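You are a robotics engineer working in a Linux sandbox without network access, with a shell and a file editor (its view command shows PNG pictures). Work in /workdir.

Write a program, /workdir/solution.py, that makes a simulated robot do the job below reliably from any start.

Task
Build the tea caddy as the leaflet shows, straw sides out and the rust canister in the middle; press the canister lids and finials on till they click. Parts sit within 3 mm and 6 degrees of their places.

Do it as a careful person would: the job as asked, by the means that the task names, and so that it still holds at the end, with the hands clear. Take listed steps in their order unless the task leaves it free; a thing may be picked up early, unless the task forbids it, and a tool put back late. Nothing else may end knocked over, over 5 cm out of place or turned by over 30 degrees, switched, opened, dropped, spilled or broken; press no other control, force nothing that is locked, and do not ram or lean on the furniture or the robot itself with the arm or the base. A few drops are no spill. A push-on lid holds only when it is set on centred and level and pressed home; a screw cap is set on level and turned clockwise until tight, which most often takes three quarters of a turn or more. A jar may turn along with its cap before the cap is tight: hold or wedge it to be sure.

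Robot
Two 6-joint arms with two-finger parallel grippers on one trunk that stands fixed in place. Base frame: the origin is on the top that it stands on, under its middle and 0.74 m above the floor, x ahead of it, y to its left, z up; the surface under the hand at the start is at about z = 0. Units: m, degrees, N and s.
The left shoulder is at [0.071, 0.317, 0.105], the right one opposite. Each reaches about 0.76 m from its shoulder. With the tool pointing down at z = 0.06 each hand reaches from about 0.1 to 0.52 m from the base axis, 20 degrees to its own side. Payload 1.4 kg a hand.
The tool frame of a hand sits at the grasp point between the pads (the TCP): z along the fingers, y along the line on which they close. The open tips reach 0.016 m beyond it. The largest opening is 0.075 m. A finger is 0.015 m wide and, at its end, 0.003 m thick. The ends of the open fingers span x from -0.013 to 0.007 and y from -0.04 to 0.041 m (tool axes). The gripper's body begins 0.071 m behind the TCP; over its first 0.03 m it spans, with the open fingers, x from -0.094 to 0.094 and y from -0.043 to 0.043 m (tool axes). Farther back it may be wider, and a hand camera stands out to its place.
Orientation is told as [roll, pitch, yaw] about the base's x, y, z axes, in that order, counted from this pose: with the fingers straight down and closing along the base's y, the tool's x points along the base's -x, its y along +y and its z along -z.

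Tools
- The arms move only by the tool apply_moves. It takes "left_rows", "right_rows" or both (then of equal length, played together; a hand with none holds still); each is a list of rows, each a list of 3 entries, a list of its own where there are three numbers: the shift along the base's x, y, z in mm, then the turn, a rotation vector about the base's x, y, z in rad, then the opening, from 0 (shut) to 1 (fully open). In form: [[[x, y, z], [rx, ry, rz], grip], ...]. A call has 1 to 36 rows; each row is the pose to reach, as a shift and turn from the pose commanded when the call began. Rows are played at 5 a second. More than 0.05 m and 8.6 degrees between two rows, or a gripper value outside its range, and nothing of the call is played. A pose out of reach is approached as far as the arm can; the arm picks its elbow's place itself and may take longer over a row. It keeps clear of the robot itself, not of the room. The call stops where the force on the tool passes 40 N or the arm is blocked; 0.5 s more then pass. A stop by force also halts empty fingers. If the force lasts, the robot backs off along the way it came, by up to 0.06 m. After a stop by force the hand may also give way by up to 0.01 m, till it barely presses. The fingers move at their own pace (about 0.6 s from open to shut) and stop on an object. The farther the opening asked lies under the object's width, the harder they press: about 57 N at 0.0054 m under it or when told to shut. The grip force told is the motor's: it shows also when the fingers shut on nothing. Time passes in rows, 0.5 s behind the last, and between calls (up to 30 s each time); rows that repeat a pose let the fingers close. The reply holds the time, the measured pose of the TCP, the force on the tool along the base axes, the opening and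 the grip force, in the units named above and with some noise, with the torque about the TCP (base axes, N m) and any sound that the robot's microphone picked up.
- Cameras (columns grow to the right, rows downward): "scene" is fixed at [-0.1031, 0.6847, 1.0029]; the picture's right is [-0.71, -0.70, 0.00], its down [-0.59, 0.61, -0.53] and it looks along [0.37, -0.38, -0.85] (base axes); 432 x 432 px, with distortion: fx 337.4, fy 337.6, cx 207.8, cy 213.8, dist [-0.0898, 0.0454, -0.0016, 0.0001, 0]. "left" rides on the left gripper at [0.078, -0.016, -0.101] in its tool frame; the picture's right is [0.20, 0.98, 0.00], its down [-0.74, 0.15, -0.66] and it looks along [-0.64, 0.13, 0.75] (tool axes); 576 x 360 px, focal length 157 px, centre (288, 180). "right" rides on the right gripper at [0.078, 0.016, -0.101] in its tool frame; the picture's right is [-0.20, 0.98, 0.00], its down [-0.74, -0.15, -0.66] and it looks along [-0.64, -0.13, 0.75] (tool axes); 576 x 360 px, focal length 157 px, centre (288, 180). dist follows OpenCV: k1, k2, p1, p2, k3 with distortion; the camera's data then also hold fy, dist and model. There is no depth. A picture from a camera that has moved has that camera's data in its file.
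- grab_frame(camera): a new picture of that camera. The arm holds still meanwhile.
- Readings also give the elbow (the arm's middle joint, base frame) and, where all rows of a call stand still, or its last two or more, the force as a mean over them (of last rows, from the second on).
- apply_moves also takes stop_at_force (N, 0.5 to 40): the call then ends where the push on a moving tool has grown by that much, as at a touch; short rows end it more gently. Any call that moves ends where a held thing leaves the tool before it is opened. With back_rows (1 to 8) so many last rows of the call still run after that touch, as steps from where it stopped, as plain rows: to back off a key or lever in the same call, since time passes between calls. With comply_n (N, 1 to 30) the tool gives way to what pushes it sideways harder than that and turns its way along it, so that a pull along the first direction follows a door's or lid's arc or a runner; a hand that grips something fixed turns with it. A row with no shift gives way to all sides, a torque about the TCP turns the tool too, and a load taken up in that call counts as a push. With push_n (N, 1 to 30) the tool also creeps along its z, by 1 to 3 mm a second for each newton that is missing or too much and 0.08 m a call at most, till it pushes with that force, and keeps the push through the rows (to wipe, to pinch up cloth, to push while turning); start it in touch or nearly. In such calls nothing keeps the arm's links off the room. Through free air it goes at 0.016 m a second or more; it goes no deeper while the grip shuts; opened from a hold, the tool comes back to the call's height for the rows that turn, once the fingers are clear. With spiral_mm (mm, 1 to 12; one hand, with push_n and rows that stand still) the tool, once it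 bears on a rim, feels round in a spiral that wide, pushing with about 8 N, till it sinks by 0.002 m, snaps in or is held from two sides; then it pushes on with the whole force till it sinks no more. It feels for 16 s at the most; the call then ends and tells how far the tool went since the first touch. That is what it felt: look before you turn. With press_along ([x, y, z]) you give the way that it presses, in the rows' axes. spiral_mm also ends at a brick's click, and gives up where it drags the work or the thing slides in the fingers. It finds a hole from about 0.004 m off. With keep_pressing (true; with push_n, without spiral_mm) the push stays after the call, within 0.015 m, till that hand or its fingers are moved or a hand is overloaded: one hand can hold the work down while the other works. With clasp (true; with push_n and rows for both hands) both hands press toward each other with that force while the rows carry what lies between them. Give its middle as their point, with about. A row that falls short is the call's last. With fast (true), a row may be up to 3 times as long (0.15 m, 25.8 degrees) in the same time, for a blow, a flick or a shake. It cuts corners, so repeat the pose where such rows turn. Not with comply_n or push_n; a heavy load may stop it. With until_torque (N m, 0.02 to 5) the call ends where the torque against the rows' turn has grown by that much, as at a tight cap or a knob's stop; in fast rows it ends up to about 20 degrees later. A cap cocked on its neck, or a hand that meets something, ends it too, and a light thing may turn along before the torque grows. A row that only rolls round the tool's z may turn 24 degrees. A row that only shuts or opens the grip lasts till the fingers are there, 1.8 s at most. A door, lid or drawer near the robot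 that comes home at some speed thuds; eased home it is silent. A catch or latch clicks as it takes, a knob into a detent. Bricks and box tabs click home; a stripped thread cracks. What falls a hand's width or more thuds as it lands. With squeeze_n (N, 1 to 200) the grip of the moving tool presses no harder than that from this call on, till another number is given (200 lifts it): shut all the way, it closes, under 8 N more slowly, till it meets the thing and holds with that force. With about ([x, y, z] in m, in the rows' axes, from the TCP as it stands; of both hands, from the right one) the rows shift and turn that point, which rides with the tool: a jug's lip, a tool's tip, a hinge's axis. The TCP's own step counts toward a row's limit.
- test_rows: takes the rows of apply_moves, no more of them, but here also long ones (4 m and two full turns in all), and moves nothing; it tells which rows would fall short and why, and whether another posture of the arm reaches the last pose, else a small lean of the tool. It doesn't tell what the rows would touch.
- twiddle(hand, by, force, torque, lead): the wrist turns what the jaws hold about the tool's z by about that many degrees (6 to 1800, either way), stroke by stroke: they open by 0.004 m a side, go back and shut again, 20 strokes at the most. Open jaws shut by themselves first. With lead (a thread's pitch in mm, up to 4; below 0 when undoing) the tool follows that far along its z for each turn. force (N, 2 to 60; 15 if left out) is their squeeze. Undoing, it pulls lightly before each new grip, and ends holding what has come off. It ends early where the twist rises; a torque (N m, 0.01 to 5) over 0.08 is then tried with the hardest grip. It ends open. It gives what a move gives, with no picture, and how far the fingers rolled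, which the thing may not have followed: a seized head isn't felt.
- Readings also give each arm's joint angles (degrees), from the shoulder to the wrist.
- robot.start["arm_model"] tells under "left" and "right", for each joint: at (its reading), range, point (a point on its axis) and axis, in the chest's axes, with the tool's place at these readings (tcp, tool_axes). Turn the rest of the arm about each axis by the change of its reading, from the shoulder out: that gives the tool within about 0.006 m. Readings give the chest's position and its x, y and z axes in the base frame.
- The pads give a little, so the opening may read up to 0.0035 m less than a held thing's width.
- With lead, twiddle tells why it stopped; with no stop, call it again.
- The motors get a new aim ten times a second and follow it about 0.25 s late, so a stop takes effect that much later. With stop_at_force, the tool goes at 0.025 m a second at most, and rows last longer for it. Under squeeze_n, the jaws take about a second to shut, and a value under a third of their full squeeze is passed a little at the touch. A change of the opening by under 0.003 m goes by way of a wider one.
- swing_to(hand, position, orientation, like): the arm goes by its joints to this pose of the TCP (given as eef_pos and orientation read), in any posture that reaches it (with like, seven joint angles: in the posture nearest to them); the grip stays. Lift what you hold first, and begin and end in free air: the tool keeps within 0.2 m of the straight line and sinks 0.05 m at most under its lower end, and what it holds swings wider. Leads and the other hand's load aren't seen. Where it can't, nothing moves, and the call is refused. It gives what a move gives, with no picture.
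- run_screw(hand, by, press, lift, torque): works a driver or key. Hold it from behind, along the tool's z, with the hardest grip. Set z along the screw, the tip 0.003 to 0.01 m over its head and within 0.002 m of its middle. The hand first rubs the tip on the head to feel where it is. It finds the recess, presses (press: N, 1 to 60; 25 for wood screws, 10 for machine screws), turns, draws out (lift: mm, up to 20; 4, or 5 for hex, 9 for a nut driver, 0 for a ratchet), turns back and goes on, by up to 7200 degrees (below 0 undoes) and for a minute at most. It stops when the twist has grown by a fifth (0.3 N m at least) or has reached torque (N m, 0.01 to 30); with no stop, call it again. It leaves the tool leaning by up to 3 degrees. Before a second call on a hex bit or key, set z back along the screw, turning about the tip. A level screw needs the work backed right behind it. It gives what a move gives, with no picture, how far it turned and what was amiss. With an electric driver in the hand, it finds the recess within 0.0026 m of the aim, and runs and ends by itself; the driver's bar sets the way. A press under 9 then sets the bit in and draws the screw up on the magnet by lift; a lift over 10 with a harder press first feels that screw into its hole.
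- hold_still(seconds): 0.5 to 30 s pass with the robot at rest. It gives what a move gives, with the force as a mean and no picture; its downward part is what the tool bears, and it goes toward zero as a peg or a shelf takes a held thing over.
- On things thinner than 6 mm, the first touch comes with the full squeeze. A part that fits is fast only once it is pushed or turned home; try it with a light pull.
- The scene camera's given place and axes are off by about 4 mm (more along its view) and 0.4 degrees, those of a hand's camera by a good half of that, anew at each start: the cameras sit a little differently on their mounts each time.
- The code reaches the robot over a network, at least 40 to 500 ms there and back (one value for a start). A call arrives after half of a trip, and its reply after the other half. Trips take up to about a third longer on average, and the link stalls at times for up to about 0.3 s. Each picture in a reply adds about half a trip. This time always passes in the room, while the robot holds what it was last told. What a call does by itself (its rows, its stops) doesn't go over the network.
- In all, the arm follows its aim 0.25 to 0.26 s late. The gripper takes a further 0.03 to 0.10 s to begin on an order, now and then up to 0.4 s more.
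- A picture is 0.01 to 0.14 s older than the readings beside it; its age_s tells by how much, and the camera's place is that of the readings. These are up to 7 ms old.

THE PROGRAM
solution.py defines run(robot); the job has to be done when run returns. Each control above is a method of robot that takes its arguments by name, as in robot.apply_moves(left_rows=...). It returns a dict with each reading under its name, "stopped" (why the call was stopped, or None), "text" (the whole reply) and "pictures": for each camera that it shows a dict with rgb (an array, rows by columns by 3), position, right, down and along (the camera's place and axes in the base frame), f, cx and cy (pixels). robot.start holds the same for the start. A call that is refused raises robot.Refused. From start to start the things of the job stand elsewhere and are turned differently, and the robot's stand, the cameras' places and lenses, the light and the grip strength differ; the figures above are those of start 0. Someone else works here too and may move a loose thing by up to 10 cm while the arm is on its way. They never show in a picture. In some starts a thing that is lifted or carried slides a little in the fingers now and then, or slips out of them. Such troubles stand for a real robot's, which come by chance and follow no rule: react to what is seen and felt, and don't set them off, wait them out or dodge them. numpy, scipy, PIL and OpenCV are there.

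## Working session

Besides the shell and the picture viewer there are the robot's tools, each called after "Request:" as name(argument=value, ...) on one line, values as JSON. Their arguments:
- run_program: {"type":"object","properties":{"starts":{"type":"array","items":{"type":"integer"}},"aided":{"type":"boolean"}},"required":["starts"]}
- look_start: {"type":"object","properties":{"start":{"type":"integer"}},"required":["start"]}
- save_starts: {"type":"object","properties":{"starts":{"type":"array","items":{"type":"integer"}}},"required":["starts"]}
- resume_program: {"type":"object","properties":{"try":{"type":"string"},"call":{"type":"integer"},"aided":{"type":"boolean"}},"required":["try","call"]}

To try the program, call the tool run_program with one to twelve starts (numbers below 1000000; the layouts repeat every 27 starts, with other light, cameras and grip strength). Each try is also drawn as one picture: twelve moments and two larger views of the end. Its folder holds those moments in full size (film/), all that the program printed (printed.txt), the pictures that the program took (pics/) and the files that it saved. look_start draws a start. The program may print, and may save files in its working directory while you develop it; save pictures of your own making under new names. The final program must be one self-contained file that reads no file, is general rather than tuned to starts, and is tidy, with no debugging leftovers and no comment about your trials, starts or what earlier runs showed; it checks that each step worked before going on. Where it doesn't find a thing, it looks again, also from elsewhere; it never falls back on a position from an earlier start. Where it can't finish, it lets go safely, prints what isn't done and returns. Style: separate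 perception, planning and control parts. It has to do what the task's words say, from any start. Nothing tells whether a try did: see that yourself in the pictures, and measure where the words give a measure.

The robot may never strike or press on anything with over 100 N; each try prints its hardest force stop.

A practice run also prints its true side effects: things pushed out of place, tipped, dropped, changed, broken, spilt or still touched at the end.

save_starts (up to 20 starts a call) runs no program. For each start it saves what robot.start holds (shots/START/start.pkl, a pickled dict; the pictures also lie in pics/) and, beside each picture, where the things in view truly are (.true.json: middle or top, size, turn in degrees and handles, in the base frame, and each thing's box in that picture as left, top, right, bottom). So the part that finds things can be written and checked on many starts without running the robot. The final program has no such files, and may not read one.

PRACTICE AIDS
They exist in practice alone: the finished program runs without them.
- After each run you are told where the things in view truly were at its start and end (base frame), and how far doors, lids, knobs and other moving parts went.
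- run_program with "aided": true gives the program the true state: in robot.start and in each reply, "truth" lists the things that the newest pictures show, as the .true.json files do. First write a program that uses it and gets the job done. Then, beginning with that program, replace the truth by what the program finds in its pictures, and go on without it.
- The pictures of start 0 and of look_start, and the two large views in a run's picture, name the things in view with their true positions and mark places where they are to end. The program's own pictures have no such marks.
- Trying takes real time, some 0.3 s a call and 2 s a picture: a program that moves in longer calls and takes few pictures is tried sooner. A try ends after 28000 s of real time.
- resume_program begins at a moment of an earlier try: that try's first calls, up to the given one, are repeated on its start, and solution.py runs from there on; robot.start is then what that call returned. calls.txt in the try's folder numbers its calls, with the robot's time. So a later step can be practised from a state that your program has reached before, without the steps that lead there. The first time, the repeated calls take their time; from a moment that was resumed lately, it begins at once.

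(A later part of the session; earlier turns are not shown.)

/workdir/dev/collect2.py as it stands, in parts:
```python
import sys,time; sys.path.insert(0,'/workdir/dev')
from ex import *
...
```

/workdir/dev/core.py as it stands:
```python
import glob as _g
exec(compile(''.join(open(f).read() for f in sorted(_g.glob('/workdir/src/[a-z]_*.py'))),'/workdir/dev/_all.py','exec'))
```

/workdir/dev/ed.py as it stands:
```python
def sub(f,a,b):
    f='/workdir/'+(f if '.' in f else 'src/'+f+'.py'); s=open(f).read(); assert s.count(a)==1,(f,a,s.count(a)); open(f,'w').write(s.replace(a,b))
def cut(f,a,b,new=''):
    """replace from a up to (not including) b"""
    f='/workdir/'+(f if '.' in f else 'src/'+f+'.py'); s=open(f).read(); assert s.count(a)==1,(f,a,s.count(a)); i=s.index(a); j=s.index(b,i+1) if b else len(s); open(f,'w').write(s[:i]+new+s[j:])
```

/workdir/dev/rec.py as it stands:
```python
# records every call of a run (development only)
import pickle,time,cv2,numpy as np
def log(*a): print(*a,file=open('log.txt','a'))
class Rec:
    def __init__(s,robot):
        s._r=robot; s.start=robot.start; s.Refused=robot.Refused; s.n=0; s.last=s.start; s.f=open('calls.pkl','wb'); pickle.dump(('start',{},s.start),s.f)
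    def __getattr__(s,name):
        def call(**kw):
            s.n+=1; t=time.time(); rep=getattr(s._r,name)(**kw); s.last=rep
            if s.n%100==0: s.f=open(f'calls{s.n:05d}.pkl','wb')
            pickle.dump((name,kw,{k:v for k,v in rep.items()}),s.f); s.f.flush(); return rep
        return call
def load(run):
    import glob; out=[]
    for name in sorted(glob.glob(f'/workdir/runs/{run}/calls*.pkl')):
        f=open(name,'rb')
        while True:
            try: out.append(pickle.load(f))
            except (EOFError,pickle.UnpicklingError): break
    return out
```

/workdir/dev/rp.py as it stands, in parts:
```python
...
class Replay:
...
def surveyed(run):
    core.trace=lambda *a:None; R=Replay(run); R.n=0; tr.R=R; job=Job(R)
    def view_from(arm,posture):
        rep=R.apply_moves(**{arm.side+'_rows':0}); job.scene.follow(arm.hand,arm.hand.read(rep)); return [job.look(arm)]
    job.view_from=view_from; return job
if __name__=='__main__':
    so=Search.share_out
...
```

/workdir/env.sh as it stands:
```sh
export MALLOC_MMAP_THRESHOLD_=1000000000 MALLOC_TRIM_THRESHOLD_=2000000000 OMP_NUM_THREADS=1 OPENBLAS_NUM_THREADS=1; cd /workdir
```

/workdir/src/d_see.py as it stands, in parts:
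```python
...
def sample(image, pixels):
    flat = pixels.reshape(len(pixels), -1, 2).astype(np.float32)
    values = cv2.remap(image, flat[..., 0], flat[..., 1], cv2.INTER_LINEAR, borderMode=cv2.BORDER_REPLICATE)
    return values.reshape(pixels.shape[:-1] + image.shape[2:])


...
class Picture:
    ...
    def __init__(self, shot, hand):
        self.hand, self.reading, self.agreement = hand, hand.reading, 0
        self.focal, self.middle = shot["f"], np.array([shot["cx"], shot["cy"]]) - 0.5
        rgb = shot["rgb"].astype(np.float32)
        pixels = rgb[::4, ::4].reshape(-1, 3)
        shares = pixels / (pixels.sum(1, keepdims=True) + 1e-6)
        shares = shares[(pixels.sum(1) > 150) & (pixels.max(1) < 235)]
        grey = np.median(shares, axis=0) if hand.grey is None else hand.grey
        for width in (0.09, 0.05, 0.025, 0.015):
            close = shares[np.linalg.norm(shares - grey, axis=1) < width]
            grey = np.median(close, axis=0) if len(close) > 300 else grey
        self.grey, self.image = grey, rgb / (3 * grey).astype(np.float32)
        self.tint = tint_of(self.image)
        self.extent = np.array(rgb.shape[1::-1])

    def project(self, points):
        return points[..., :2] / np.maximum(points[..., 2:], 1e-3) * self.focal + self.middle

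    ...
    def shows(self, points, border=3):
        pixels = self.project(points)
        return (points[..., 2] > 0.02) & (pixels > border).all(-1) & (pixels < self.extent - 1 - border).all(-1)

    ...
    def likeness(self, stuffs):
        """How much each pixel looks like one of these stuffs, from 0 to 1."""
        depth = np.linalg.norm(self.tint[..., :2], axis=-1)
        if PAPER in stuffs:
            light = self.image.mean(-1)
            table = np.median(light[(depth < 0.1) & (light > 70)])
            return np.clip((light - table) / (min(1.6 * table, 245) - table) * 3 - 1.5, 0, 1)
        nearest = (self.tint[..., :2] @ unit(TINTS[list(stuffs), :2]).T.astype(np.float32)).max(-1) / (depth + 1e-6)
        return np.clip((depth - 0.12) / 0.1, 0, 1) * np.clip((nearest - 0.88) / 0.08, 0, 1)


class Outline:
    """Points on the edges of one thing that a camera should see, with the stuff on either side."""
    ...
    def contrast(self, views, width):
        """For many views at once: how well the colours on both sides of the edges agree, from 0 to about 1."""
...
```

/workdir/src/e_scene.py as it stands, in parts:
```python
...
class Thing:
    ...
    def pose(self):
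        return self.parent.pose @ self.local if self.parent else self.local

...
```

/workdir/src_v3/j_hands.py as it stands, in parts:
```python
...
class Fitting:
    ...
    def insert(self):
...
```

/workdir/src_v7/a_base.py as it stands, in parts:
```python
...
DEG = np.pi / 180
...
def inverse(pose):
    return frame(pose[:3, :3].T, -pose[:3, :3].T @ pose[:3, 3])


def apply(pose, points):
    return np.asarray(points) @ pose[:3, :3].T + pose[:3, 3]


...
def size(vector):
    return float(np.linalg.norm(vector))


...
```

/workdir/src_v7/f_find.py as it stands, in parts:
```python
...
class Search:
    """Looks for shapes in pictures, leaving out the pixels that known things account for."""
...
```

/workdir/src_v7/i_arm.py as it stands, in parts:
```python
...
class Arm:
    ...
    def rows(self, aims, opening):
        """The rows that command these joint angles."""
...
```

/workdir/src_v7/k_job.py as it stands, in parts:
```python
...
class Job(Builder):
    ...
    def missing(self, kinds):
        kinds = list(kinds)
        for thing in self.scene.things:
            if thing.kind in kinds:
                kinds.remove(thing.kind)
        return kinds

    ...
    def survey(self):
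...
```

```bash
cd /workdir; . ./env.sh; cat > dev/t41.py <<'EOF'
from rp import *
ims=[]
for run in sys.argv[1:]:
    job=surveyed(run)
    for side,posture in VIEWS[:4]:
        job.pictures+=job.view_from(job.arms[side],np.array(posture)*DEG)
    ims+=[np.clip(p.image,0,255).astype(np.uint8) for p in job.pictures[1:4]]
cv2.imwrite('/workdir/v/a.png',np.vstack([np.hstack(ims[i:i+3]) for i in range(0,len(ims),3)])[...,::-1])
EOF
cd dev; python t41.py 028_start37 028_start52 028_start59; cat ../src/b_thekinds.py; grep -n "TINTS" -A14 ../src/a_base.py | head -50
```

```text
# =============================================================================
# Kinds of things: how they lie, and how they may be held
# =============================================================================

class Rest:
    """A way of lying on the table, with the heights (mm), turns (degrees) and stuffs by which to look for it."""

    def __init__(self, levels, yaws=(0,), pose=np.eye(4), stuffs=None):
        self.levels, self.yaws, self.pose, self.stuffs = np.array(levels) * MM, np.array(yaws) * DEG, pose, stuffs


def lying(height, length, period):
    """The rest of a long thing on its side, its axis at this height (mm)."""
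    return Rest([height, 1.5 * height], range(0, period, 12), frame(turn([0, np.pi / 2, 0]), (-length / 2 * MM, 0, height * MM)))


def off_the_table(tools):
    """Poses of the tool, raised so far that the fingers keep just clear of z = 0."""
    outline = np.array([(x * MM, 0, z * MM, 1) for z, *ends, _ in FINGER for x in ends])
    return raised(tools, np.maximum(0, 1.3 * MM - (tools[..., 2, :] @ outline.T).min(-1)))


def grips(width, point, depth, yaws=(0,), leans=range(-60, 61, 5), cost=0.0):
    """Ways to hold a thing where it is so wide, with this point between the pads, `depth` beyond the TCP (mm).

    Each is the tool's pose in the thing's axes, the width and a cost. The fingers stay above the thing's foot,
    except where they come square from the side, as to a thing that lies.
    """
    found = []
    for yaw, lean in itertools.product(yaws, leans):
        axes = turn([0, 0, yaw * DEG]) @ turn([0, lean * DEG, 0]) @ FINGERS_DOWN
        meant = frame(axes, (np.array(point) - axes[:, 2] * depth) * MM)
        pose = meant if lean in SQUARE_ON else off_the_table(meant)
        found += [(pose, width * MM, cost)] if pose[2, 3] < meant[2, 3] + 5 * MM else []
    return found


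SQUARE_ON = [*range(-90, -60, 5), *range(65, 95, 5)]


def spins(count):
    """The turns that leave a thing with so many equal sides as it was."""
    return [upright(yaw=2 * np.pi * i / count) for i in range(count)]


class Kind:
    """turns leave it as it was; clarity is how well its edges show at best; feet are the points that must find their places."""

    def __init__(self, name, shape, rests=(), turns=(np.eye(4),), holds=(), clarity=1.0, feet=((0, 0),)):
        self.name, self.shape, self.rests, self.clarity = name, shape, rests, clarity
        self.turns, self.round, self.feet = np.array(turns), len(turns) > 8, np.c_[np.array(feet), np.zeros(len(feet))] * MM
        self.grips, self.widths, self.costs = (np.array([hold[i] for hold in holds]) for i in range(3))


def canister_kind(name, stuff):
    return Kind(name + " canister", canister(stuff), [Rest([10, 25]), lying(20.2, 42, 360)], spins(24),
                grips(40.6, (0, 0, 27), 5) + grips(40.6, (0, 0, 24), 4, cost=0.4)
                + grips(40.6, (0, 0, 30), 11, leans=range(-60, -30, 5), cost=1.5)
                + grips(40.6, (0, 0, 21), 8, leans=SQUARE_ON, cost=1))


def panel_kind(name, half):
    """A panel that has fallen flat is taken by its long edges, stood on its end in the rack, and set upright from there."""
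    flat = [frame(turn([way * np.pi / 2, 0, 0]), (0, way * 29.5 * MM, 2.5 * MM)) for way in (1, -1)]
    rests = [Rest([58], range(0, 360, 5), stuffs={PAPER}),
             Rest([5], range(0, 180, 6), flat[0], {BACK, PALE}), Rest([5], range(0, 180, 6), flat[1], {TEAL})]
    edgewise = [(inverse(pose) @ tool, width, cost) for pose in flat
                for tool, width, cost in grips(59, (half - 20, 0, 4), 12, (0, 180), range(-60, 61, 5))]
    aside = [hold for x in (half - 30, 30 - half) for hold in grips(5, (x, 0, 48), 7, (0, 180), range(-40, 41, 5), cost=3)]
    return Kind(name + " panel", panel(half), rests, [np.eye(4), frame(turn([0, np.pi, 0]), (0, 0, 59 * MM))],
                grips(5, (0, 0, 50), 7, (0, 180)) + grips(5, (0, 0, 38), 2, (0, 180), cost=0.5) + aside + edgewise,
                feet=[(-half, 0), (half, 0)])


END_OVER_END = frame(turn([np.pi, 0, 0]), (0, 0, 59.5 * MM))

PLINTHS = Kind("plinth", PLINTH, [Rest([15], range(0, 180, 10))], spins(2))
LEAFLETS = Kind("leaflet", LEAFLET, [Rest([4], range(-88, 89, 4))], clarity=0.8)
RACKS = Kind("rack", RACK, [Rest([15], range(0, 180, 8))], spins(2))
CANISTERS = [canister_kind("teal", TEAL), canister_kind("rust", RUST), canister_kind("golden", GOLD)]
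CAPS = Kind("canister lid", CAP, [Rest([7])], spins(24), grips(42, (0, 0, 5), 12))
POSTS = Kind("post", POST, [Rest([10, 30, 50], range(0, 90, 15)), lying(12, 59.5, 180)],
             spins(4) + [END_OVER_END @ spin for spin in spins(4)],
             grips(24, (0, 0, 42), 3) + grips(24, (0, 0, 27), 0, cost=0.5) + grips(24, (0, 0, 52), 11, cost=1.5)
             + grips(24, (0, 0, 30), 10, leans=SQUARE_ON, cost=1) + grips(24, (0, 0, 47), 12, leans=SQUARE_ON, cost=2)
             + grips(24, (0, 0, 30), 19, leans=SQUARE_ON, cost=6) + grips(33, (0, 0, 47), 6, [45], range(-60, 0, 5), cost=4))
PANELS = {41: panel_kind("short", 41), 71: panel_kind("long", 71)}
SLOTS = [(PANELS[half], upright(0, y * MM, 5 * MM)) for half, y in ((41, -60), (41, -20), (71, 20), (71, 60))]
FULL_RACKS = Kind("rack of panels", as_one([(np.eye(4), RACK)] + [(pose, kind.shape) for kind, pose in SLOTS]),
                  [Rest([63], range(0, 360, 5), stuffs={PAPER})], clarity=0.7)
COLLARS = Kind("collar", COLLAR, [Rest([9], range(0, 180, 6))], spins(2), grips(26, (0, 51, 5), 12, (0, 180)), feet=RODS)
FINIALS = Kind("finial", FINIAL, [Rest([8, 16]), lying(7.1, 22, 360)], spins(24),
               grips(14.4, (0, 0, 7), 10) + grips(14.4, (0, 0, 6), 12, leans=SQUARE_ON, cost=1))
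SUNBURSTS = Kind("sunburst lid", SUNBURST, [Rest([11], range(0, 180, 8), stuffs={TEAL, BRASS})], spins(2),
                 grips(19.4, (0, 0, 24), 7, range(0, 180, 15), range(-60, 61, 10)), clarity=0.7)
```

View /workdir/v/a.png

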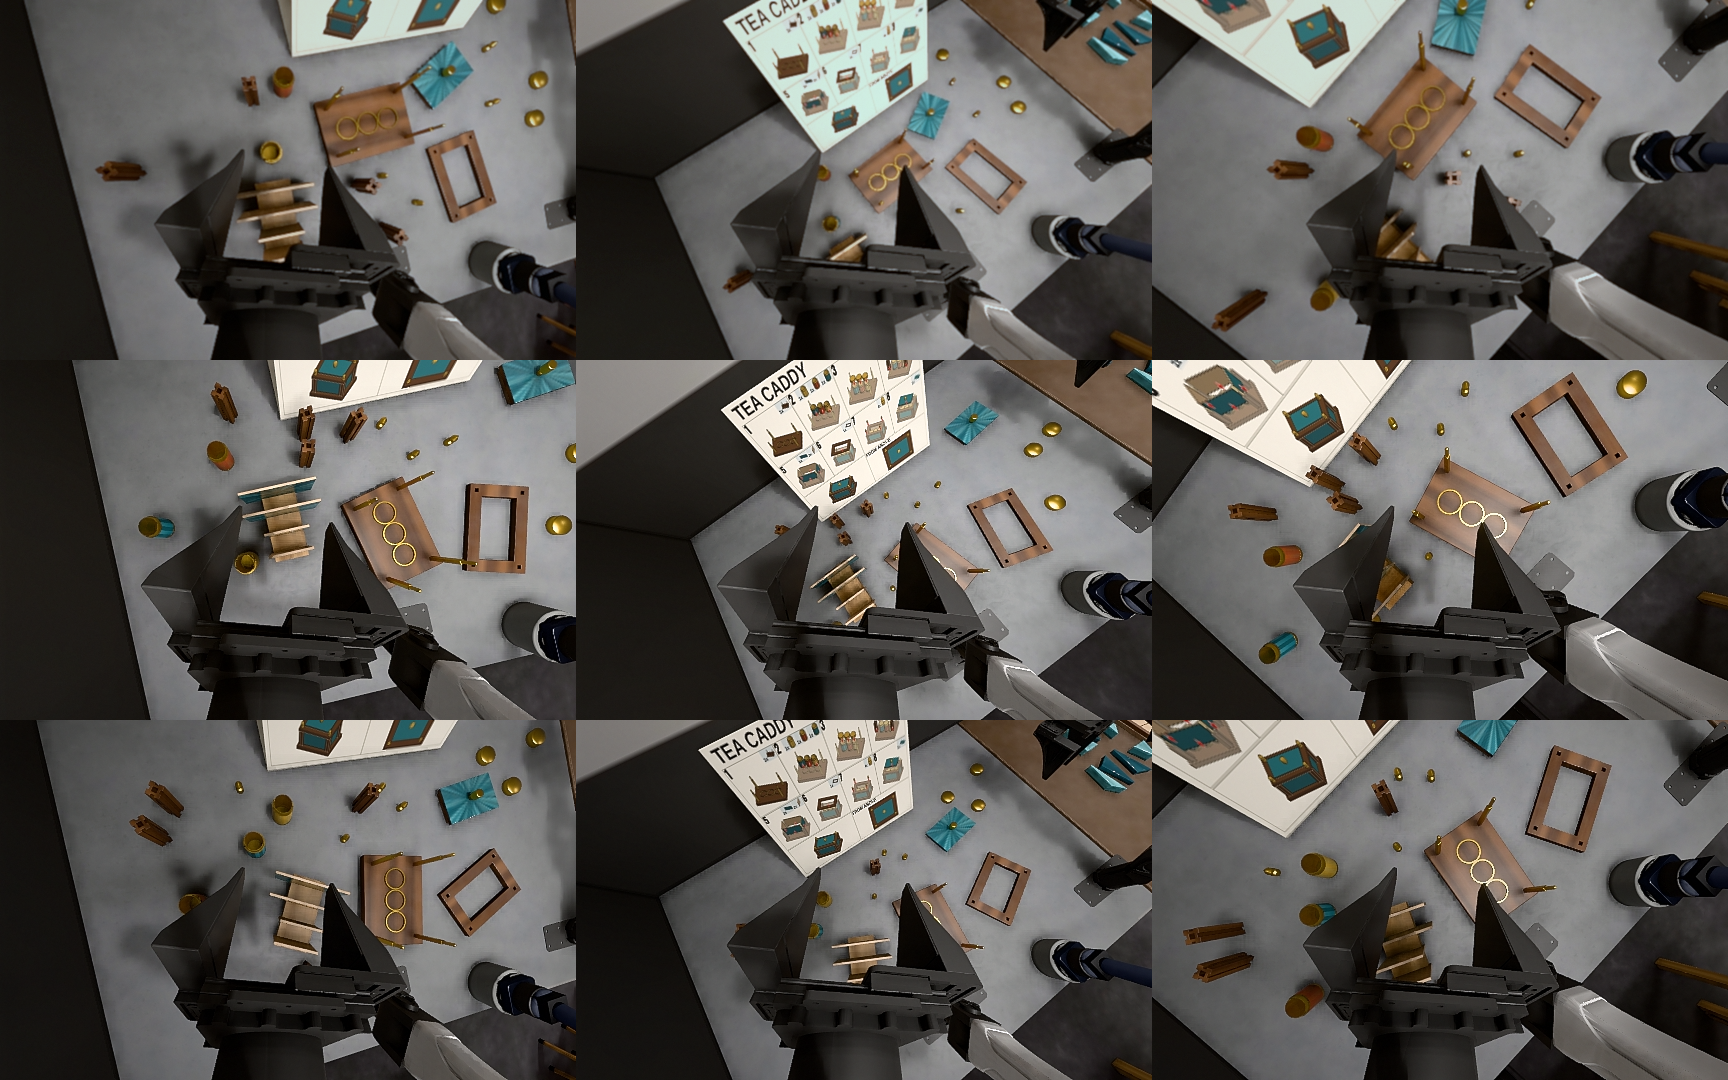

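```bash
cd /workdir; . ./env.sh; cat > dev/t42.py <<'EOF'
from rp import *
ims=[]
for run in sys.argv[1:]:
    job=surveyed(run)
    for side,posture in VIEWS[:4]:
        job.pictures+=job.view_from(job.arms[side],np.array(posture)*DEG)
    for p in job.pictures[:2]:
        light=p.image.mean(-1); depth=np.linalg.norm(p.tint[...,:2],axis=-1); table=np.median(light[(depth<.1)&(light>70)])
        ims.append(np.clip(p.image,0,255).astype(np.uint8)[90:290,150:420])
        ims.append(np.dstack([(p.likeness({PAPER})*255).astype(np.uint8)]*3)[90:290,150:420])
        print(run,'table',table,np.percentile(light,[50,90,99]))
im=np.vstack([np.hstack(ims[i:i+4]) for i in range(0,len(ims),4)])
cv2.imwrite('/workdir/v/a.png',cv2.resize(im,None,fx=1.6,fy=1.6)[...,::-1])
EOF
cd dev; python t42.py 028_start37 028_start52 028_start59; python rp.py 028_start52; ls ../runs
```

```text
028_start37 table 130.82779 [105.3 154.0 217.5]
028_start37 table 116.94053 [ 95.5 150.8 212.4]
028_start52 table 130.90509 [103.3 144.6 219.5]
028_start52 table 134.69994 [ 92.7 162.7 238.9]
028_start59 table 110.77314 [ 89.4 135.5 198.8]
028_start59 table 107.04102 [ 83.7 138.1 208.7]
028_start52
leaflet:0.88
collar:0.87 leaflet:0.74 rack of :0.53 sunburst:0.34
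canister:0.98 finial:0.96 finial:0.95 finial:0.93 canister:0.93 canister:0.92 finial:0.90 post:0.89 post:0.87 post:0.87 golden c:0.77 post:0.69 teal can:0.90 rust can:0.84
003_start0
004_start0
005_start1
005_start13
005_start3
006_start13
007_start13
008_start0
008_start18
008_start2
008_start21
008_start5
008_start9
009_start0
010_start0
010_start3
011_start0
012_start0
012_start3
013_start0
013_start1
013_start3
013_start4
014_start0
014_start3
015_start0
016_start0
017_start2
017_start5
017_start6
017_start7
017_start8
017_start9
018_start12
018_start18
018_start20
018_start23
019_start32
019_start45
019_start50
019_start56
020_start0
021_start32
022_start62
022_start64
022_start65
022_start72
023_start38
023_start39
023_start40
023_start41
024_start42
024_start43
024_start44
024_start46
025_start46
026_start46
027_start32
027_start38
027_start45
027_start46
028_start37
028_start51
028_start52
028_start59
```

View /workdir/v/a.png

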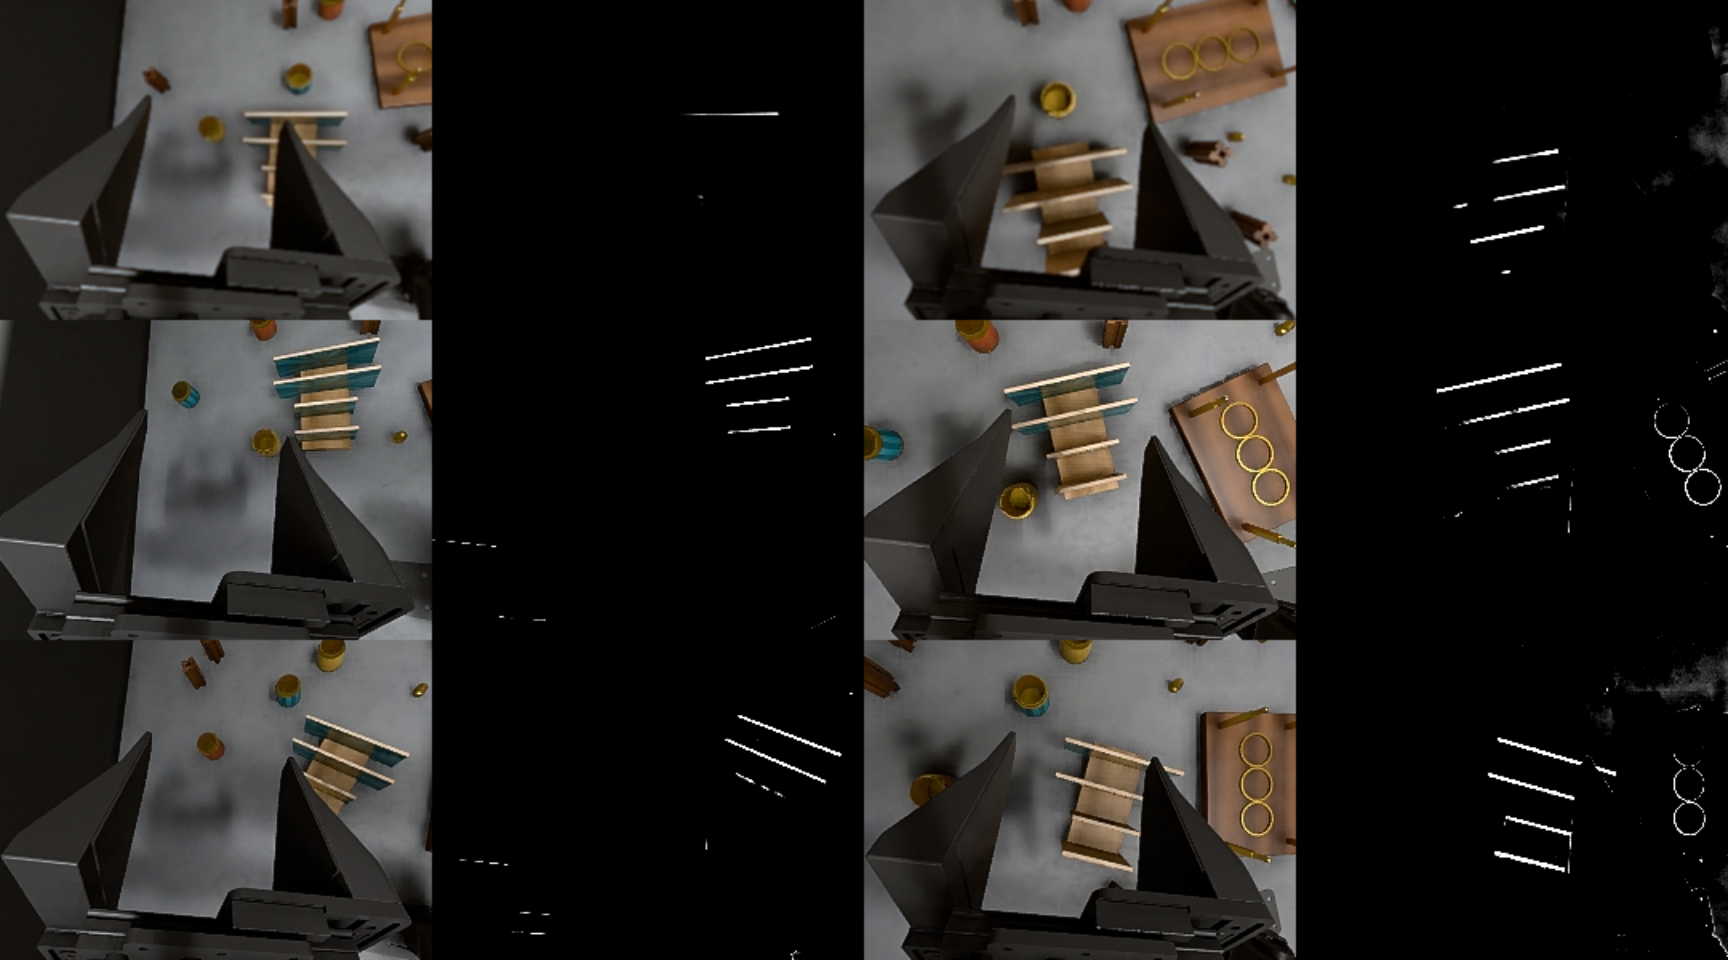

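```bash
cd /workdir; . ./env.sh; cat > /tmp/e1.py <<'EOF'
import sys; sys.path.insert(0,'/workdir/dev')
from ed import *
sub('d_see','''        self.grey, self.image = grey, rgb / (3 * grey).astype(np.float32)
''','''        image = rgb / (3 * grey).astype(np.float32)
        self.grey, self.image = grey, np.where(rgb > 250, image.max(-1, keepdims=True), image)
''')
sub('d_see','''            return np.clip((light - table) / (min(1.6 * table, 245) - table) * 3 - 1.5, 0, 1)
''','''            ridges = cv2.morphologyEx(light, cv2.MORPH_TOPHAT, np.ones((7, 7))) * (light > 0.8 * table) * (depth < 0.4)
            return np.clip(np.maximum((light - table) / (min(1.6 * table, 245) - table) * 3 - 1.5, 5 * ridges / table - 0.5), 0, 1)
''')
EOF
python /tmp/e1.py; cd dev;  python t42.py 028_start37 028_start52 028_start59; cat > t43.py <<'EOF'
# survey replays, optionally with degraded pictures
from rp import *
import traceback
def degrade(rgb,mode,rng):
    x=rgb.astype(np.float32)
    if 'blur' in mode: x=cv2.GaussianBlur(x,(0,0),0.9)
    if 'blue' in mode: x=x*np.array([.78,1,1.25],np.float32)
    if 'red' in mode: x=x*np.array([1.25,1,.8],np.float32)
    if 'green' in mode: x=x*np.array([.85,1.15,.85],np.float32)
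    if 'dark' in mode: x=x*0.55
    if 'bright' in mode: x=x*1.4
    if 'noise' in mode: x=x+rng.normal(size=x.shape)*7
    return np.clip(x,0,255).round().astype(np.uint8)
def spoiled(run,mode):
    import rp
    C=load(run)[:80]; rng=np.random.default_rng(0)
    for c in C:
        if isinstance(c[2],dict):
            for k,v in (c[2].get('pictures') or {}).items():
                if k in('left','right'): v['rgb']=degrade(v['rgb'],mode,rng)
    rp.load=lambda r:C
    return surveyed(run)
so=Search.share_out; LOG=[]
def share_out(self,wanted):
    f=so(self,wanted); LOG.extend((k.name,a) for (k,p),a in zip(f,getattr(self,'scores',[]))); return f
Search.share_out=share_out
class More(Exception): pass
if __name__=='__main__':
  for mode in sys.argv[1].split(','):
    for run in sys.argv[2:]:
        LOG.clear(); job=spoiled(run,mode)
        def views_of(*a): raise More(str([k.name for k in job.missing(LARGE+SMALL)]))
        job.views_of=views_of; note=''
        try: job.survey()
        except More as e: note='MISSING '+str(e)
        except Exception as e: note='ERR '+repr(e)
        f=f'/tmp/ref_{run}.pkl'; now=[(t.kind.name,t.pose) for t in job.scene.things]
        if mode=='none' and not note: pickle.dump(now,open(f,'wb'))
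        elif os.path.exists(f):
            ref=pickle.load(open(f,'rb'))
            for n,p in now:
                d=min([size(p[:3,3]-q[:3,3])+(.1 if 'panel' in n and p[:3,1]@q[:3,1]<0 else 0) for m,q in ref if m[:4]==n[:4]] or [9])
                if d>.005 and n!='leaflet': note+=f' OFF {n} {d*1000:.0f}'
        low={}
        for n,a in LOG: n='can' if n.endswith('canister') else n; low[n]=min(low.get(n,9),a)
        print(mode,run,' '.join(f'{n[:10]}:{a:.2f}' for n,a in sorted(low.items())),note,flush=True)
EOF
(python t43.py none 028_start37 028_start52 028_start59 028_start51 027_start32 027_start38 027_start45 027_start46 > /tmp/a.txt &  python t43.py none 024_start42 024_start43 024_start44 023_start39 023_start40 023_start41 022_start62 022_start64 > /tmp/b.txt; wait); cat /tmp/a.txt /tmp/b.txt
```

```text
028_start37 table 131.24281 [105.3 154.0 225.3]
028_start37 table 118.37225 [ 95.5 150.8 217.0]
028_start52 table 130.90509 [103.3 144.6 219.5]
028_start52 table 134.3839 [ 92.7 162.7 238.9]
028_start59 table 110.77314 [ 89.4 135.5 198.8]
028_start59 table 107.04102 [ 83.7 138.1 208.7]
none 028_start37 can:0.56 canister l:0.84 collar:0.83 finial:0.61 leaflet:0.67 post:0.69 rack of pa:0.43 sunburst l:0.38 
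none 028_start52 can:0.77 canister l:0.92 collar:0.88 finial:0.90 leaflet:0.76 post:0.70 rack of pa:0.54 sunburst l:0.34 
none 028_start59 can:0.81 canister l:0.91 collar:0.83 finial:0.80 leaflet:0.84 post:0.69 rack of pa:0.64 sunburst l:0.66 
none 028_start51 can:0.67 canister l:0.82 collar:0.84 finial:0.78 leaflet:0.75 post:0.77 rack of pa:0.40 sunburst l:0.42 
none 027_start32 can:0.71 canister l:0.93 collar:0.81 finial:0.56 leaflet:0.78 post:0.62 rack of pa:0.52 sunburst l:0.56 
none 027_start38 can:0.72 canister l:0.89 collar:0.74 finial:0.60 leaflet:0.81 post:0.74 rack of pa:0.43 sunburst l:0.47 
none 024_start42 can:0.55 canister l:0.88 collar:0.87 finial:0.81 leaflet:0.77 post:0.71 rack of pa:0.43 sunburst l:0.52 
none 024_start43 can:0.78 canister l:0.91 collar:0.86 finial:0.79 leaflet:0.85 post:0.71 rack of pa:0.53 sunburst l:0.54 
none 024_start44 can:0.71 canister l:0.92 collar:0.89 finial:0.86 leaflet:0.77 post:0.85 rack of pa:0.66 sunburst l:0.38 
none 023_start39 can:0.86 canister l:0.93 collar:0.87 finial:0.67 leaflet:0.80 post:0.85 rack of pa:0.62 sunburst l:0.40 
none 023_start40 can:0.83 canister l:0.91 collar:0.88 finial:0.90 leaflet:0.88 post:0.77 rack of pa:0.59 sunburst l:0.55 
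none 023_start41 can:0.82 canister l:0.94 collar:0.88 finial:0.84 leaflet:0.77 post:0.82 rack of pa:0.50 sunburst l:0.64 
none 022_start62 can:0.63 canister l:0.88 collar:0.82 finial:0.67 leaflet:0.60 post:0.73 rack of pa:0.41 sunburst l:0.47 
none 022_start64 can:0.55 canister l:0.92 collar:0.90 finial:0.78 leaflet:0.77 post:0.70 rack of pa:0.55 sunburst l:0.43 Traceback (most recent call last):
  File "/workdir/dev/t43.py", line 39, in <module>
    elif os.path.exists(f):
         ^^
NameError: name 'os' is not defined. Did you forget to import 'os'?
```

View /workdir/v/a.png

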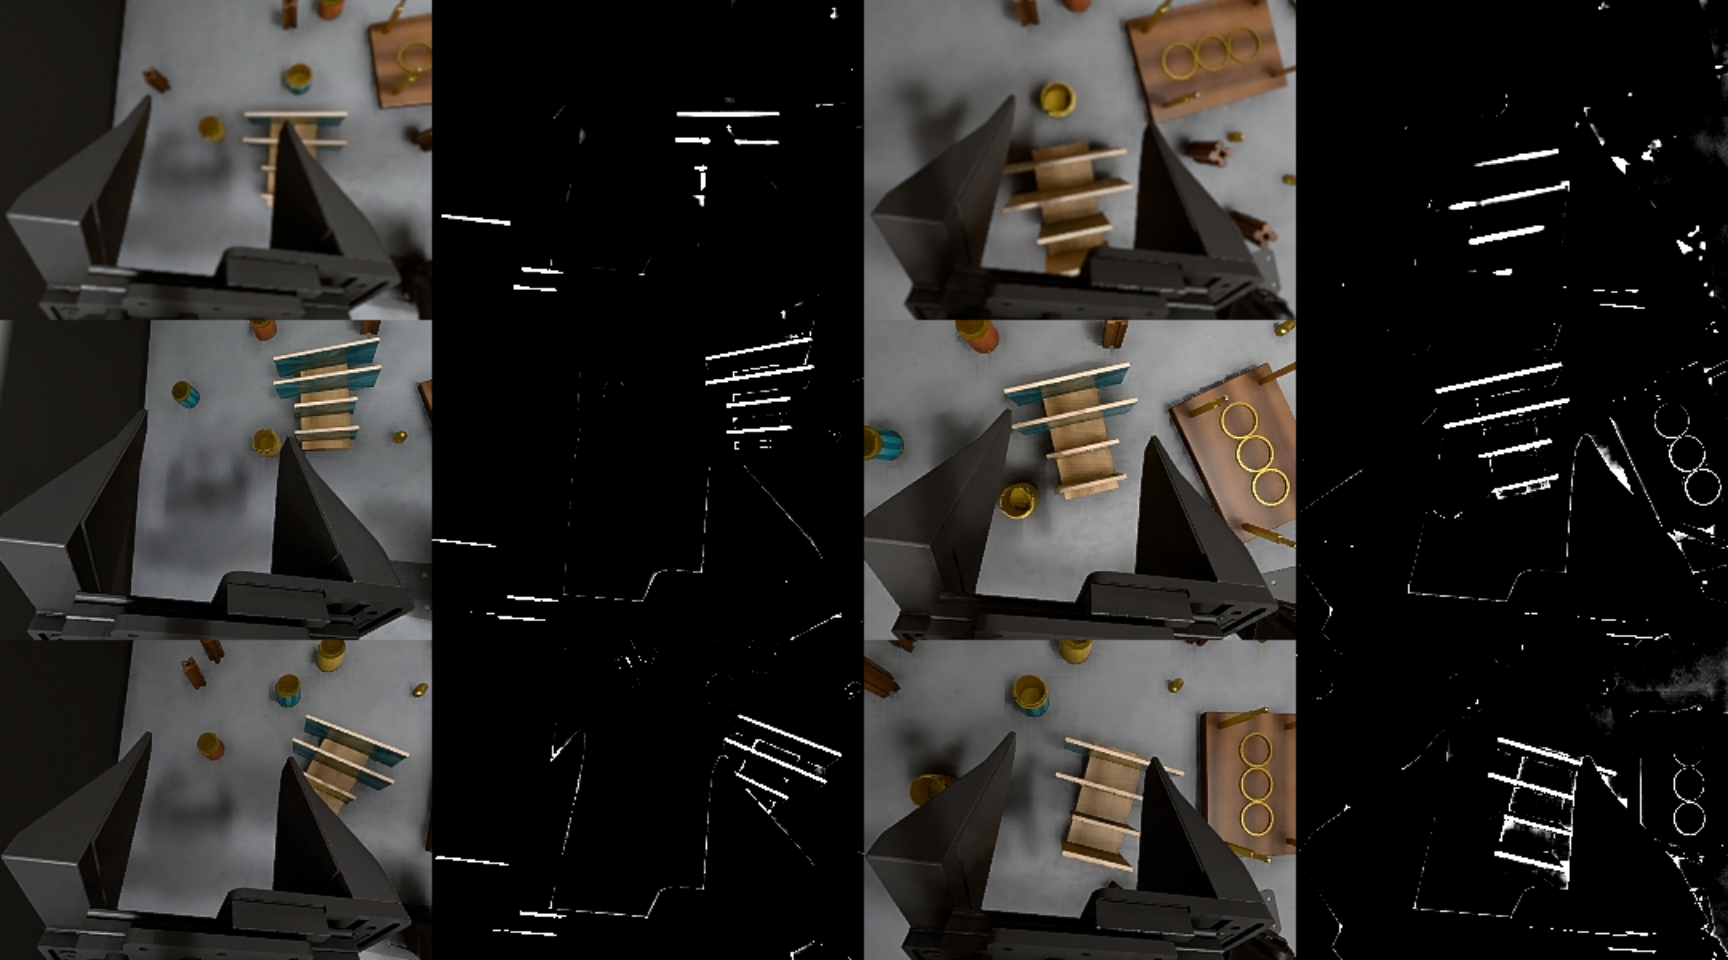

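```bash
cd /workdir; . ./env.sh; sed -i 's/^import traceback/import traceback,os/' dev/t43.py; cat src/b_shapes.py; grep -rn "TINTS" src/*.py | head -3; cat > dev/t44.py <<'EOF'
from t43 import *
tiles=[]
name=sys.argv[1]
for run in sys.argv[2:]:
    job=spoiled(run,'none'); job.views_of=lambda *a:[]
    job.survey(); pickle.dump((job.scene,job.pictures),open(f'/tmp/sv_{run}.pkl','wb'))
EOF
cd dev; (python t44.py x 028_start52 024_start44 & python t44.py x 028_start37 028_start51; wait)
```

```text
# =============================================================================
# Shapes of the things, in mm, each standing on z = 0
# =============================================================================

TABLE, DARK, WOOD, HOLE, BRASS, TEAL, RUST, GOLD, PALE, BOARD, PAPER, BACK = range(12)
TINTS = np.array([(0, 0, 0), (0, 0, -.25), (.48, -.08, -.08), (.58, -.2, -.36), (.63, .24, -.13), (-.43, .34, -.1),
                  (.65, -.19, -.15), (.57, .26, -.07), (.31, 0, .04), (.56, .1, -.12), (.08, .02, .14), (.43, .04, -.07)])
CORNERS = [(1, 1), (-1, 1), (-1, -1), (1, -1)]


def square(x, y=None, at=(0, 0)):
    """A rectangle by its half widths."""
    return at[0] - x, at[0] + x, at[1] - (y or x), at[1] + (y or x)


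RODS = [(80 * i, 50 * j) for i, j in CORNERS]
RINGS = [(-47, 0), (0, 0), (47, 0)]

PLINTH = Shape([Block(WOOD, 0, 16, square(99.4, 69.6))]
               + [Block(BRASS, 16, 74, square(3.6, at=rod)) for rod in RODS]
               + [Round(BRASS, 74, 92.5, 2.9, at=rod) for rod in RODS]
               + [Round(BRASS, 16, 20.6, 23.4, at=ring, bore=21) for ring in RINGS],
               [Block(WOOD, 0, 16, square(100, 70)), Block(BRASS, 16, 20.6, square(70.5, 23.5))]
               + [Round(BRASS, 16, 96, 5, 4, at=rod) for rod in RODS])


def canister(stuff):
    return Shape([Round(BRASS, 0, 3, 20.15), Round(stuff, 3, 35.2, 20.15, bore=18),
                  Round(BRASS, 35.2, 42.3, 19.3, 18.3, bore=17.5), Round(BRASS, 3, 35.3, 19.3, bore=17.5, traced=False)], [Round(stuff, 0, 42.5, 20.4)])


def panel(half):
    """A panel with its straw side towards -y."""
    return Shape([Block(PALE, 0, 58.5, square(half - 0.6, 2.27)),
                  Block(TEAL, 0, 58.5, square(half - 0.6, 0.03, (0, -2.27)), traced=False),
                  Block(BACK, 0, 58.5, square(half - 0.6, 0.03, (0, 2.27)), traced=False)],
                 [Block(PALE, 0, 59, square(half, 2.5))])


CAP = Shape([Round(BRASS, 0, 9.3, 20.85), Round(BRASS, 9.3, 12, 20.85, 8, traced=False)], [Round(BRASS, 0, 12, 21.3)])
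POST = Shape([Block(WOOD, 0, 59, square(4.2, at=(7.45 * i, 7.45 * j))) for i, j in CORNERS]
             + [Block(WOOD, 0, 59, square(8.25, 3.25)), Block(WOOD, 0, 59, square(3.25, 8.25)),
                Block(HOLE, 59, 59.05, square(4.27))], [Block(WOOD, 0, 59.5, square(12))])
COLLAR_BARS = [(-93.75, 93.75, 38.25, 63.85), (-93.75, 93.75, -63.85, -38.25),
               (68.2, 93.75, -38.25, 38.25), (-93.75, -68.2, -38.25, 38.25)]
COLLAR = Shape([Block(WOOD, 0, 9.2, bar) for bar in COLLAR_BARS]
               + [Block(HOLE, 9.2, 9.25, square(3.9, at=rod)) for rod in RODS],
               [Block(WOOD, 0, 10, bar) for bar in COLLAR_BARS])
FINIAL = Shape([Round(BRASS, 0, 11.8, 7.05), Round(BRASS, 11.8, 16.5, 5, traced=False), Round(BRASS, 16.5, 21.8, 6.5, 1.9)],
               [Round(BRASS, 0, 23, 7.3)])
SUNBURST = Shape([Block(WOOD, 0, 7, square(67, 37.5)), Block(WOOD, 7, 11.4, square(70.2, 43.7)),
                  Block(TEAL, 11.4, 11.45, square(70.2, 43.7), traced=False),
                  Round(BRASS, 11.4, 18.8, 6, 9.5, traced=False), Round(BRASS, 18.8, 28.8, 9.55)],
                 [Block(TEAL, 0, 11.5, square(70.5, 44)), Round(BRASS, 11.5, 31, 9.8)])
RACK = Shape([Block(BOARD, 0, 16.2, square(34.9, 76))])
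LEAFLET = Shape([Block(PAPER, 0, 270, (0, 2, -210, 210), (125.5, 127.5, -210, 210))],
                [Block(PAPER, 0, 280, (-6, 190, -218, 218), (120, 140, -218, 218))])

OPEN = 0.075


# A finger's cross-sections in the tool's axes: z, back x, front x, thickness.
FINGER = [(-62, -85, 9, 24), (-50, -50, 9, 20.2), (-4.5, -20.4, 6.8, 4.6), (12, -7.8, 6.2, 3.5), (16, -2.6, 5.3, 2.2)]


def gripper(width, sections=FINGER):
    """A gripper opened to this width (mm), as its own camera sees it."""
    fingers = [Block(DARK, a[0], b[0], *((s[1], s[2], *sorted((way * width / 2, way * (width / 2 + s[3])))) for s in (a, b)),
                     traced=a[0] > -55) for a, b in zip(sections, sections[1:]) for way in (1, -1)]
    return Shape(fingers + [Block(DARK, -92, -62, (-90, 0, -45, 45), traced=False),
                            Block(DARK, -80, -62, (-90, 6, -width / 2 - 26, width / 2 + 26), traced=False),
                            Round(DARK, -200, -90, 32, at=(-44, 0), traced=False)])


MAST = Shape([Round(DARK, 0, 75, 58), Round(DARK, 75, 800, 40, at=(-12, 0))])
FOOT = Shape([Round(DARK, 0, 150, 44), Block(DARK, 0, 12, (-50, 40, -102, 102))])
OTHER_HAND = Shape([Block(DARK, -140, 25, (-115, 120, -82, 82)), Round(DARK, -290, -140, 75, at=(-44, 0))])
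LINK = Shape([Round(DARK, -55, 55, 65)])
WALL = Shape([Block(DARK, 0, 900, (0, 100, -1000, 1000))])
CLUTTER = Shape([Block(DARK, 0, 100, (-200, 900, -600, 1000))])
src/b_shapes.py:8:TINTS = np.array([(0, 0, 0), (0, 0, -.25), (.48, -.08, -.08), (.58, -.2, -.36), (.63, .24, -.13), (-.43, .34, -.1),
src/d_see.py:72:        nearest = (self.tint[..., :2] @ unit(TINTS[list(stuffs), :2]).T.astype(np.float32)).max(-1) / (depth + 1e-6)
src/d_see.py:100:        self.change = TINTS[self.stuffs[1]] - TINTS[self.stuffs[0]]
```

```bash
cd /workdir; . ./env.sh; cat > dev/t45.py <<'EOF'
from rp import *
name=sys.argv[1]; rows=[]
for run in sys.argv[2:]:
    scene,pics=pickle.load(open(f'/tmp/sv_{run}.pkl','rb'))
    th=next(t for t in scene.things if t.kind.name==name)
    tiles=[]
    for p in sorted(pics,key=lambda p:size(p.camera[:3,3]-th.pose[:3,3])):
        view=inverse(p.camera)@th.pose; spot=apply(view,th.shape.centre)
        if not p.shows(spot,10) or len(tiles)>=5: continue
        placed=[(t.pose,t.shape) for t in scene.things]+p.own
        o=Outline(p,p.camera,placed,scene.things.index(th))
        if o.bold.sum()<8: continue
        c=p.project(spot); K=4; H=42
        M=np.array([[K,0,(H-c[0])*K],[0,K,(H-c[1])*K]])
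        t=cv2.warpAffine(np.clip(p.image,0,255).astype(np.uint8),M,(2*H*K,2*H*K),flags=cv2.INTER_CUBIC).copy()
        px=p.project(apply(view,o.points)); ch=sample(p.tint,(px+1.5*o.normals)[None])[0]-sample(p.tint,(px-1.5*o.normals)[None])[0]
        a=(ch*o.change).sum(1)/((o.change**2).sum(1)+1e-9)
        for q,b,v in zip(px,o.bold,a):
            if b: cv2.circle(t,tuple(((q-c+H)*K).round().astype(int).tolist()),2,(0,255,0) if v>.5 else (255,255,0) if v>.2 else (255,0,0),-1)
        cv2.putText(t,'%.2f'%o.contrast(view[None],1.5)[0],(5,20),0,.7,(255,255,255),2); tiles.append(t)
    rows.append(np.hstack(tiles+[tiles[0]*0]*(5-len(tiles))))
cv2.imwrite('/workdir/v/a.png',np.vstack(rows)[...,::-1])
EOF
cd dev; python t45.py 'sunburst lid' 028_start52 024_start44 028_start37
```

```text
(no output)
```

View /workdir/v/a.png

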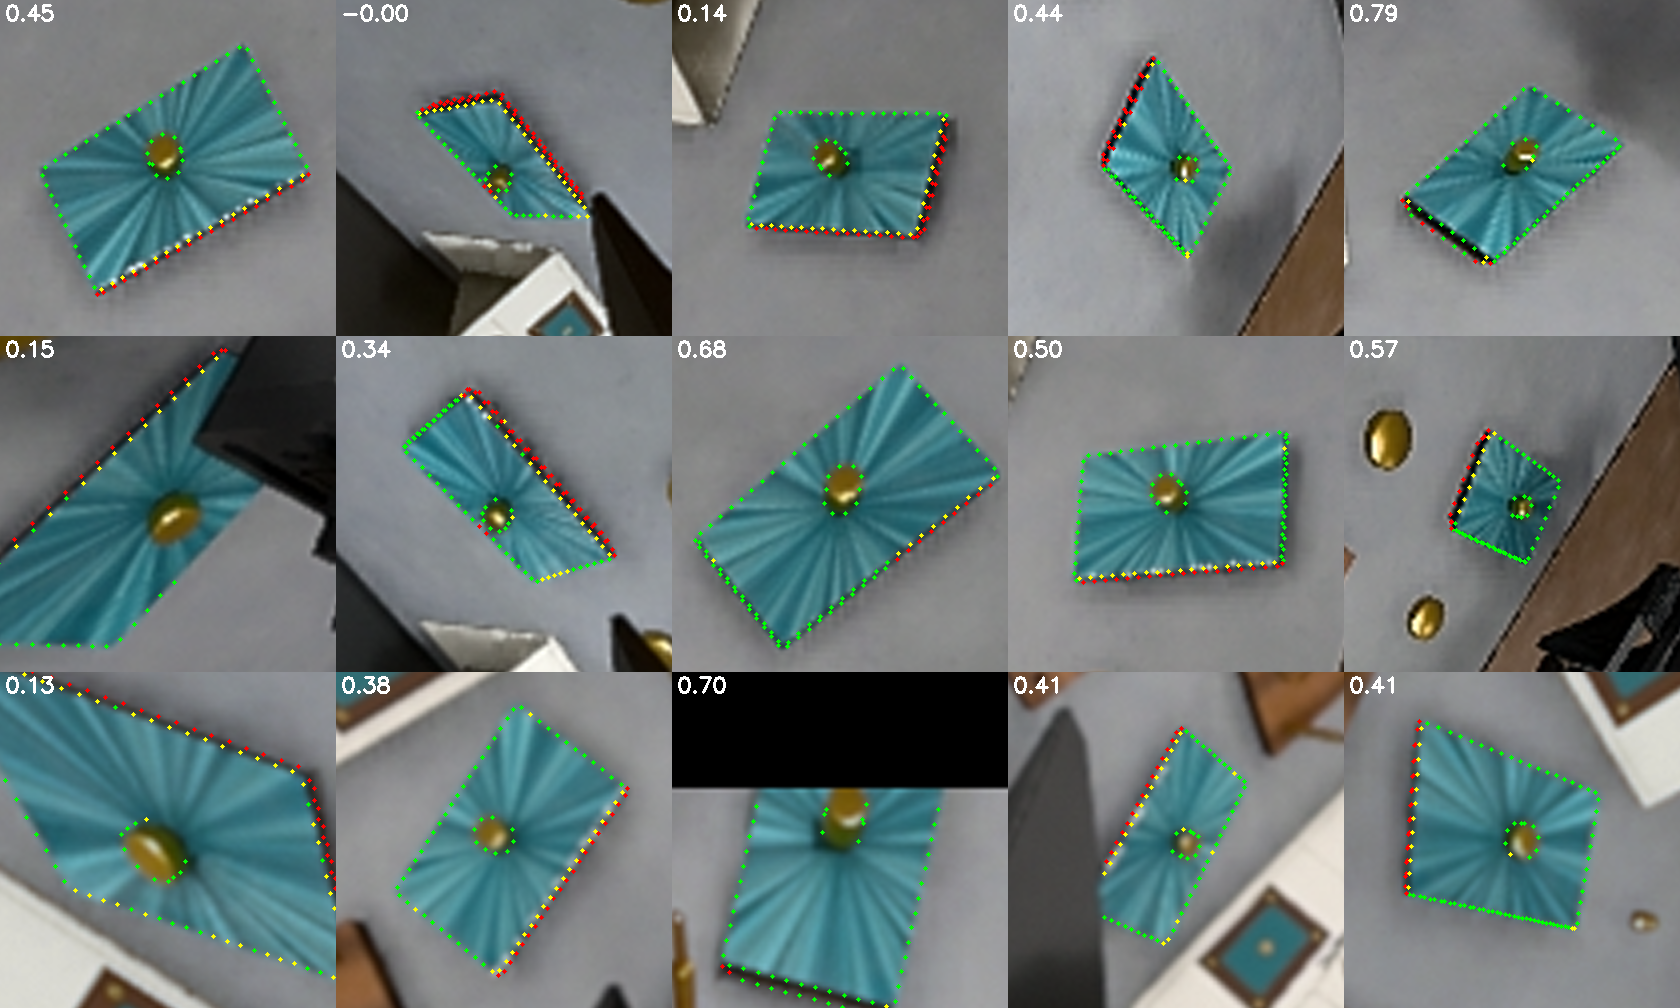

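```bash
cd /workdir; . ./env.sh; grep -n "def unit" -A3 src/a_base.py; sed -i 's/SUNBURST = Shape(\[Block(WOOD, 0, 7, square(67, 37.5)), Block(WOOD, 7, 11.4/SUNBURST = Shape([Block(DARK, 0, 7, square(67, 37.5)), Block(DARK, 7, 11.4/' src/b_shapes.py; cd dev; (python t44.py x 028_start52 024_start44 & python t44.py x 028_start37 028_start51; wait); python t45.py 'rack' 028_start52 028_start51 028_start37; cp ../v/a.png ../v/b.png;  python t45.py 'sunburst lid' 028_start52 024_start44 028_start37
```

```text
93:def unit(vectors):
94-    return vectors / np.maximum(np.linalg.norm(vectors, axis=-1, keepdims=True), 1e-12)
95-
96-
```

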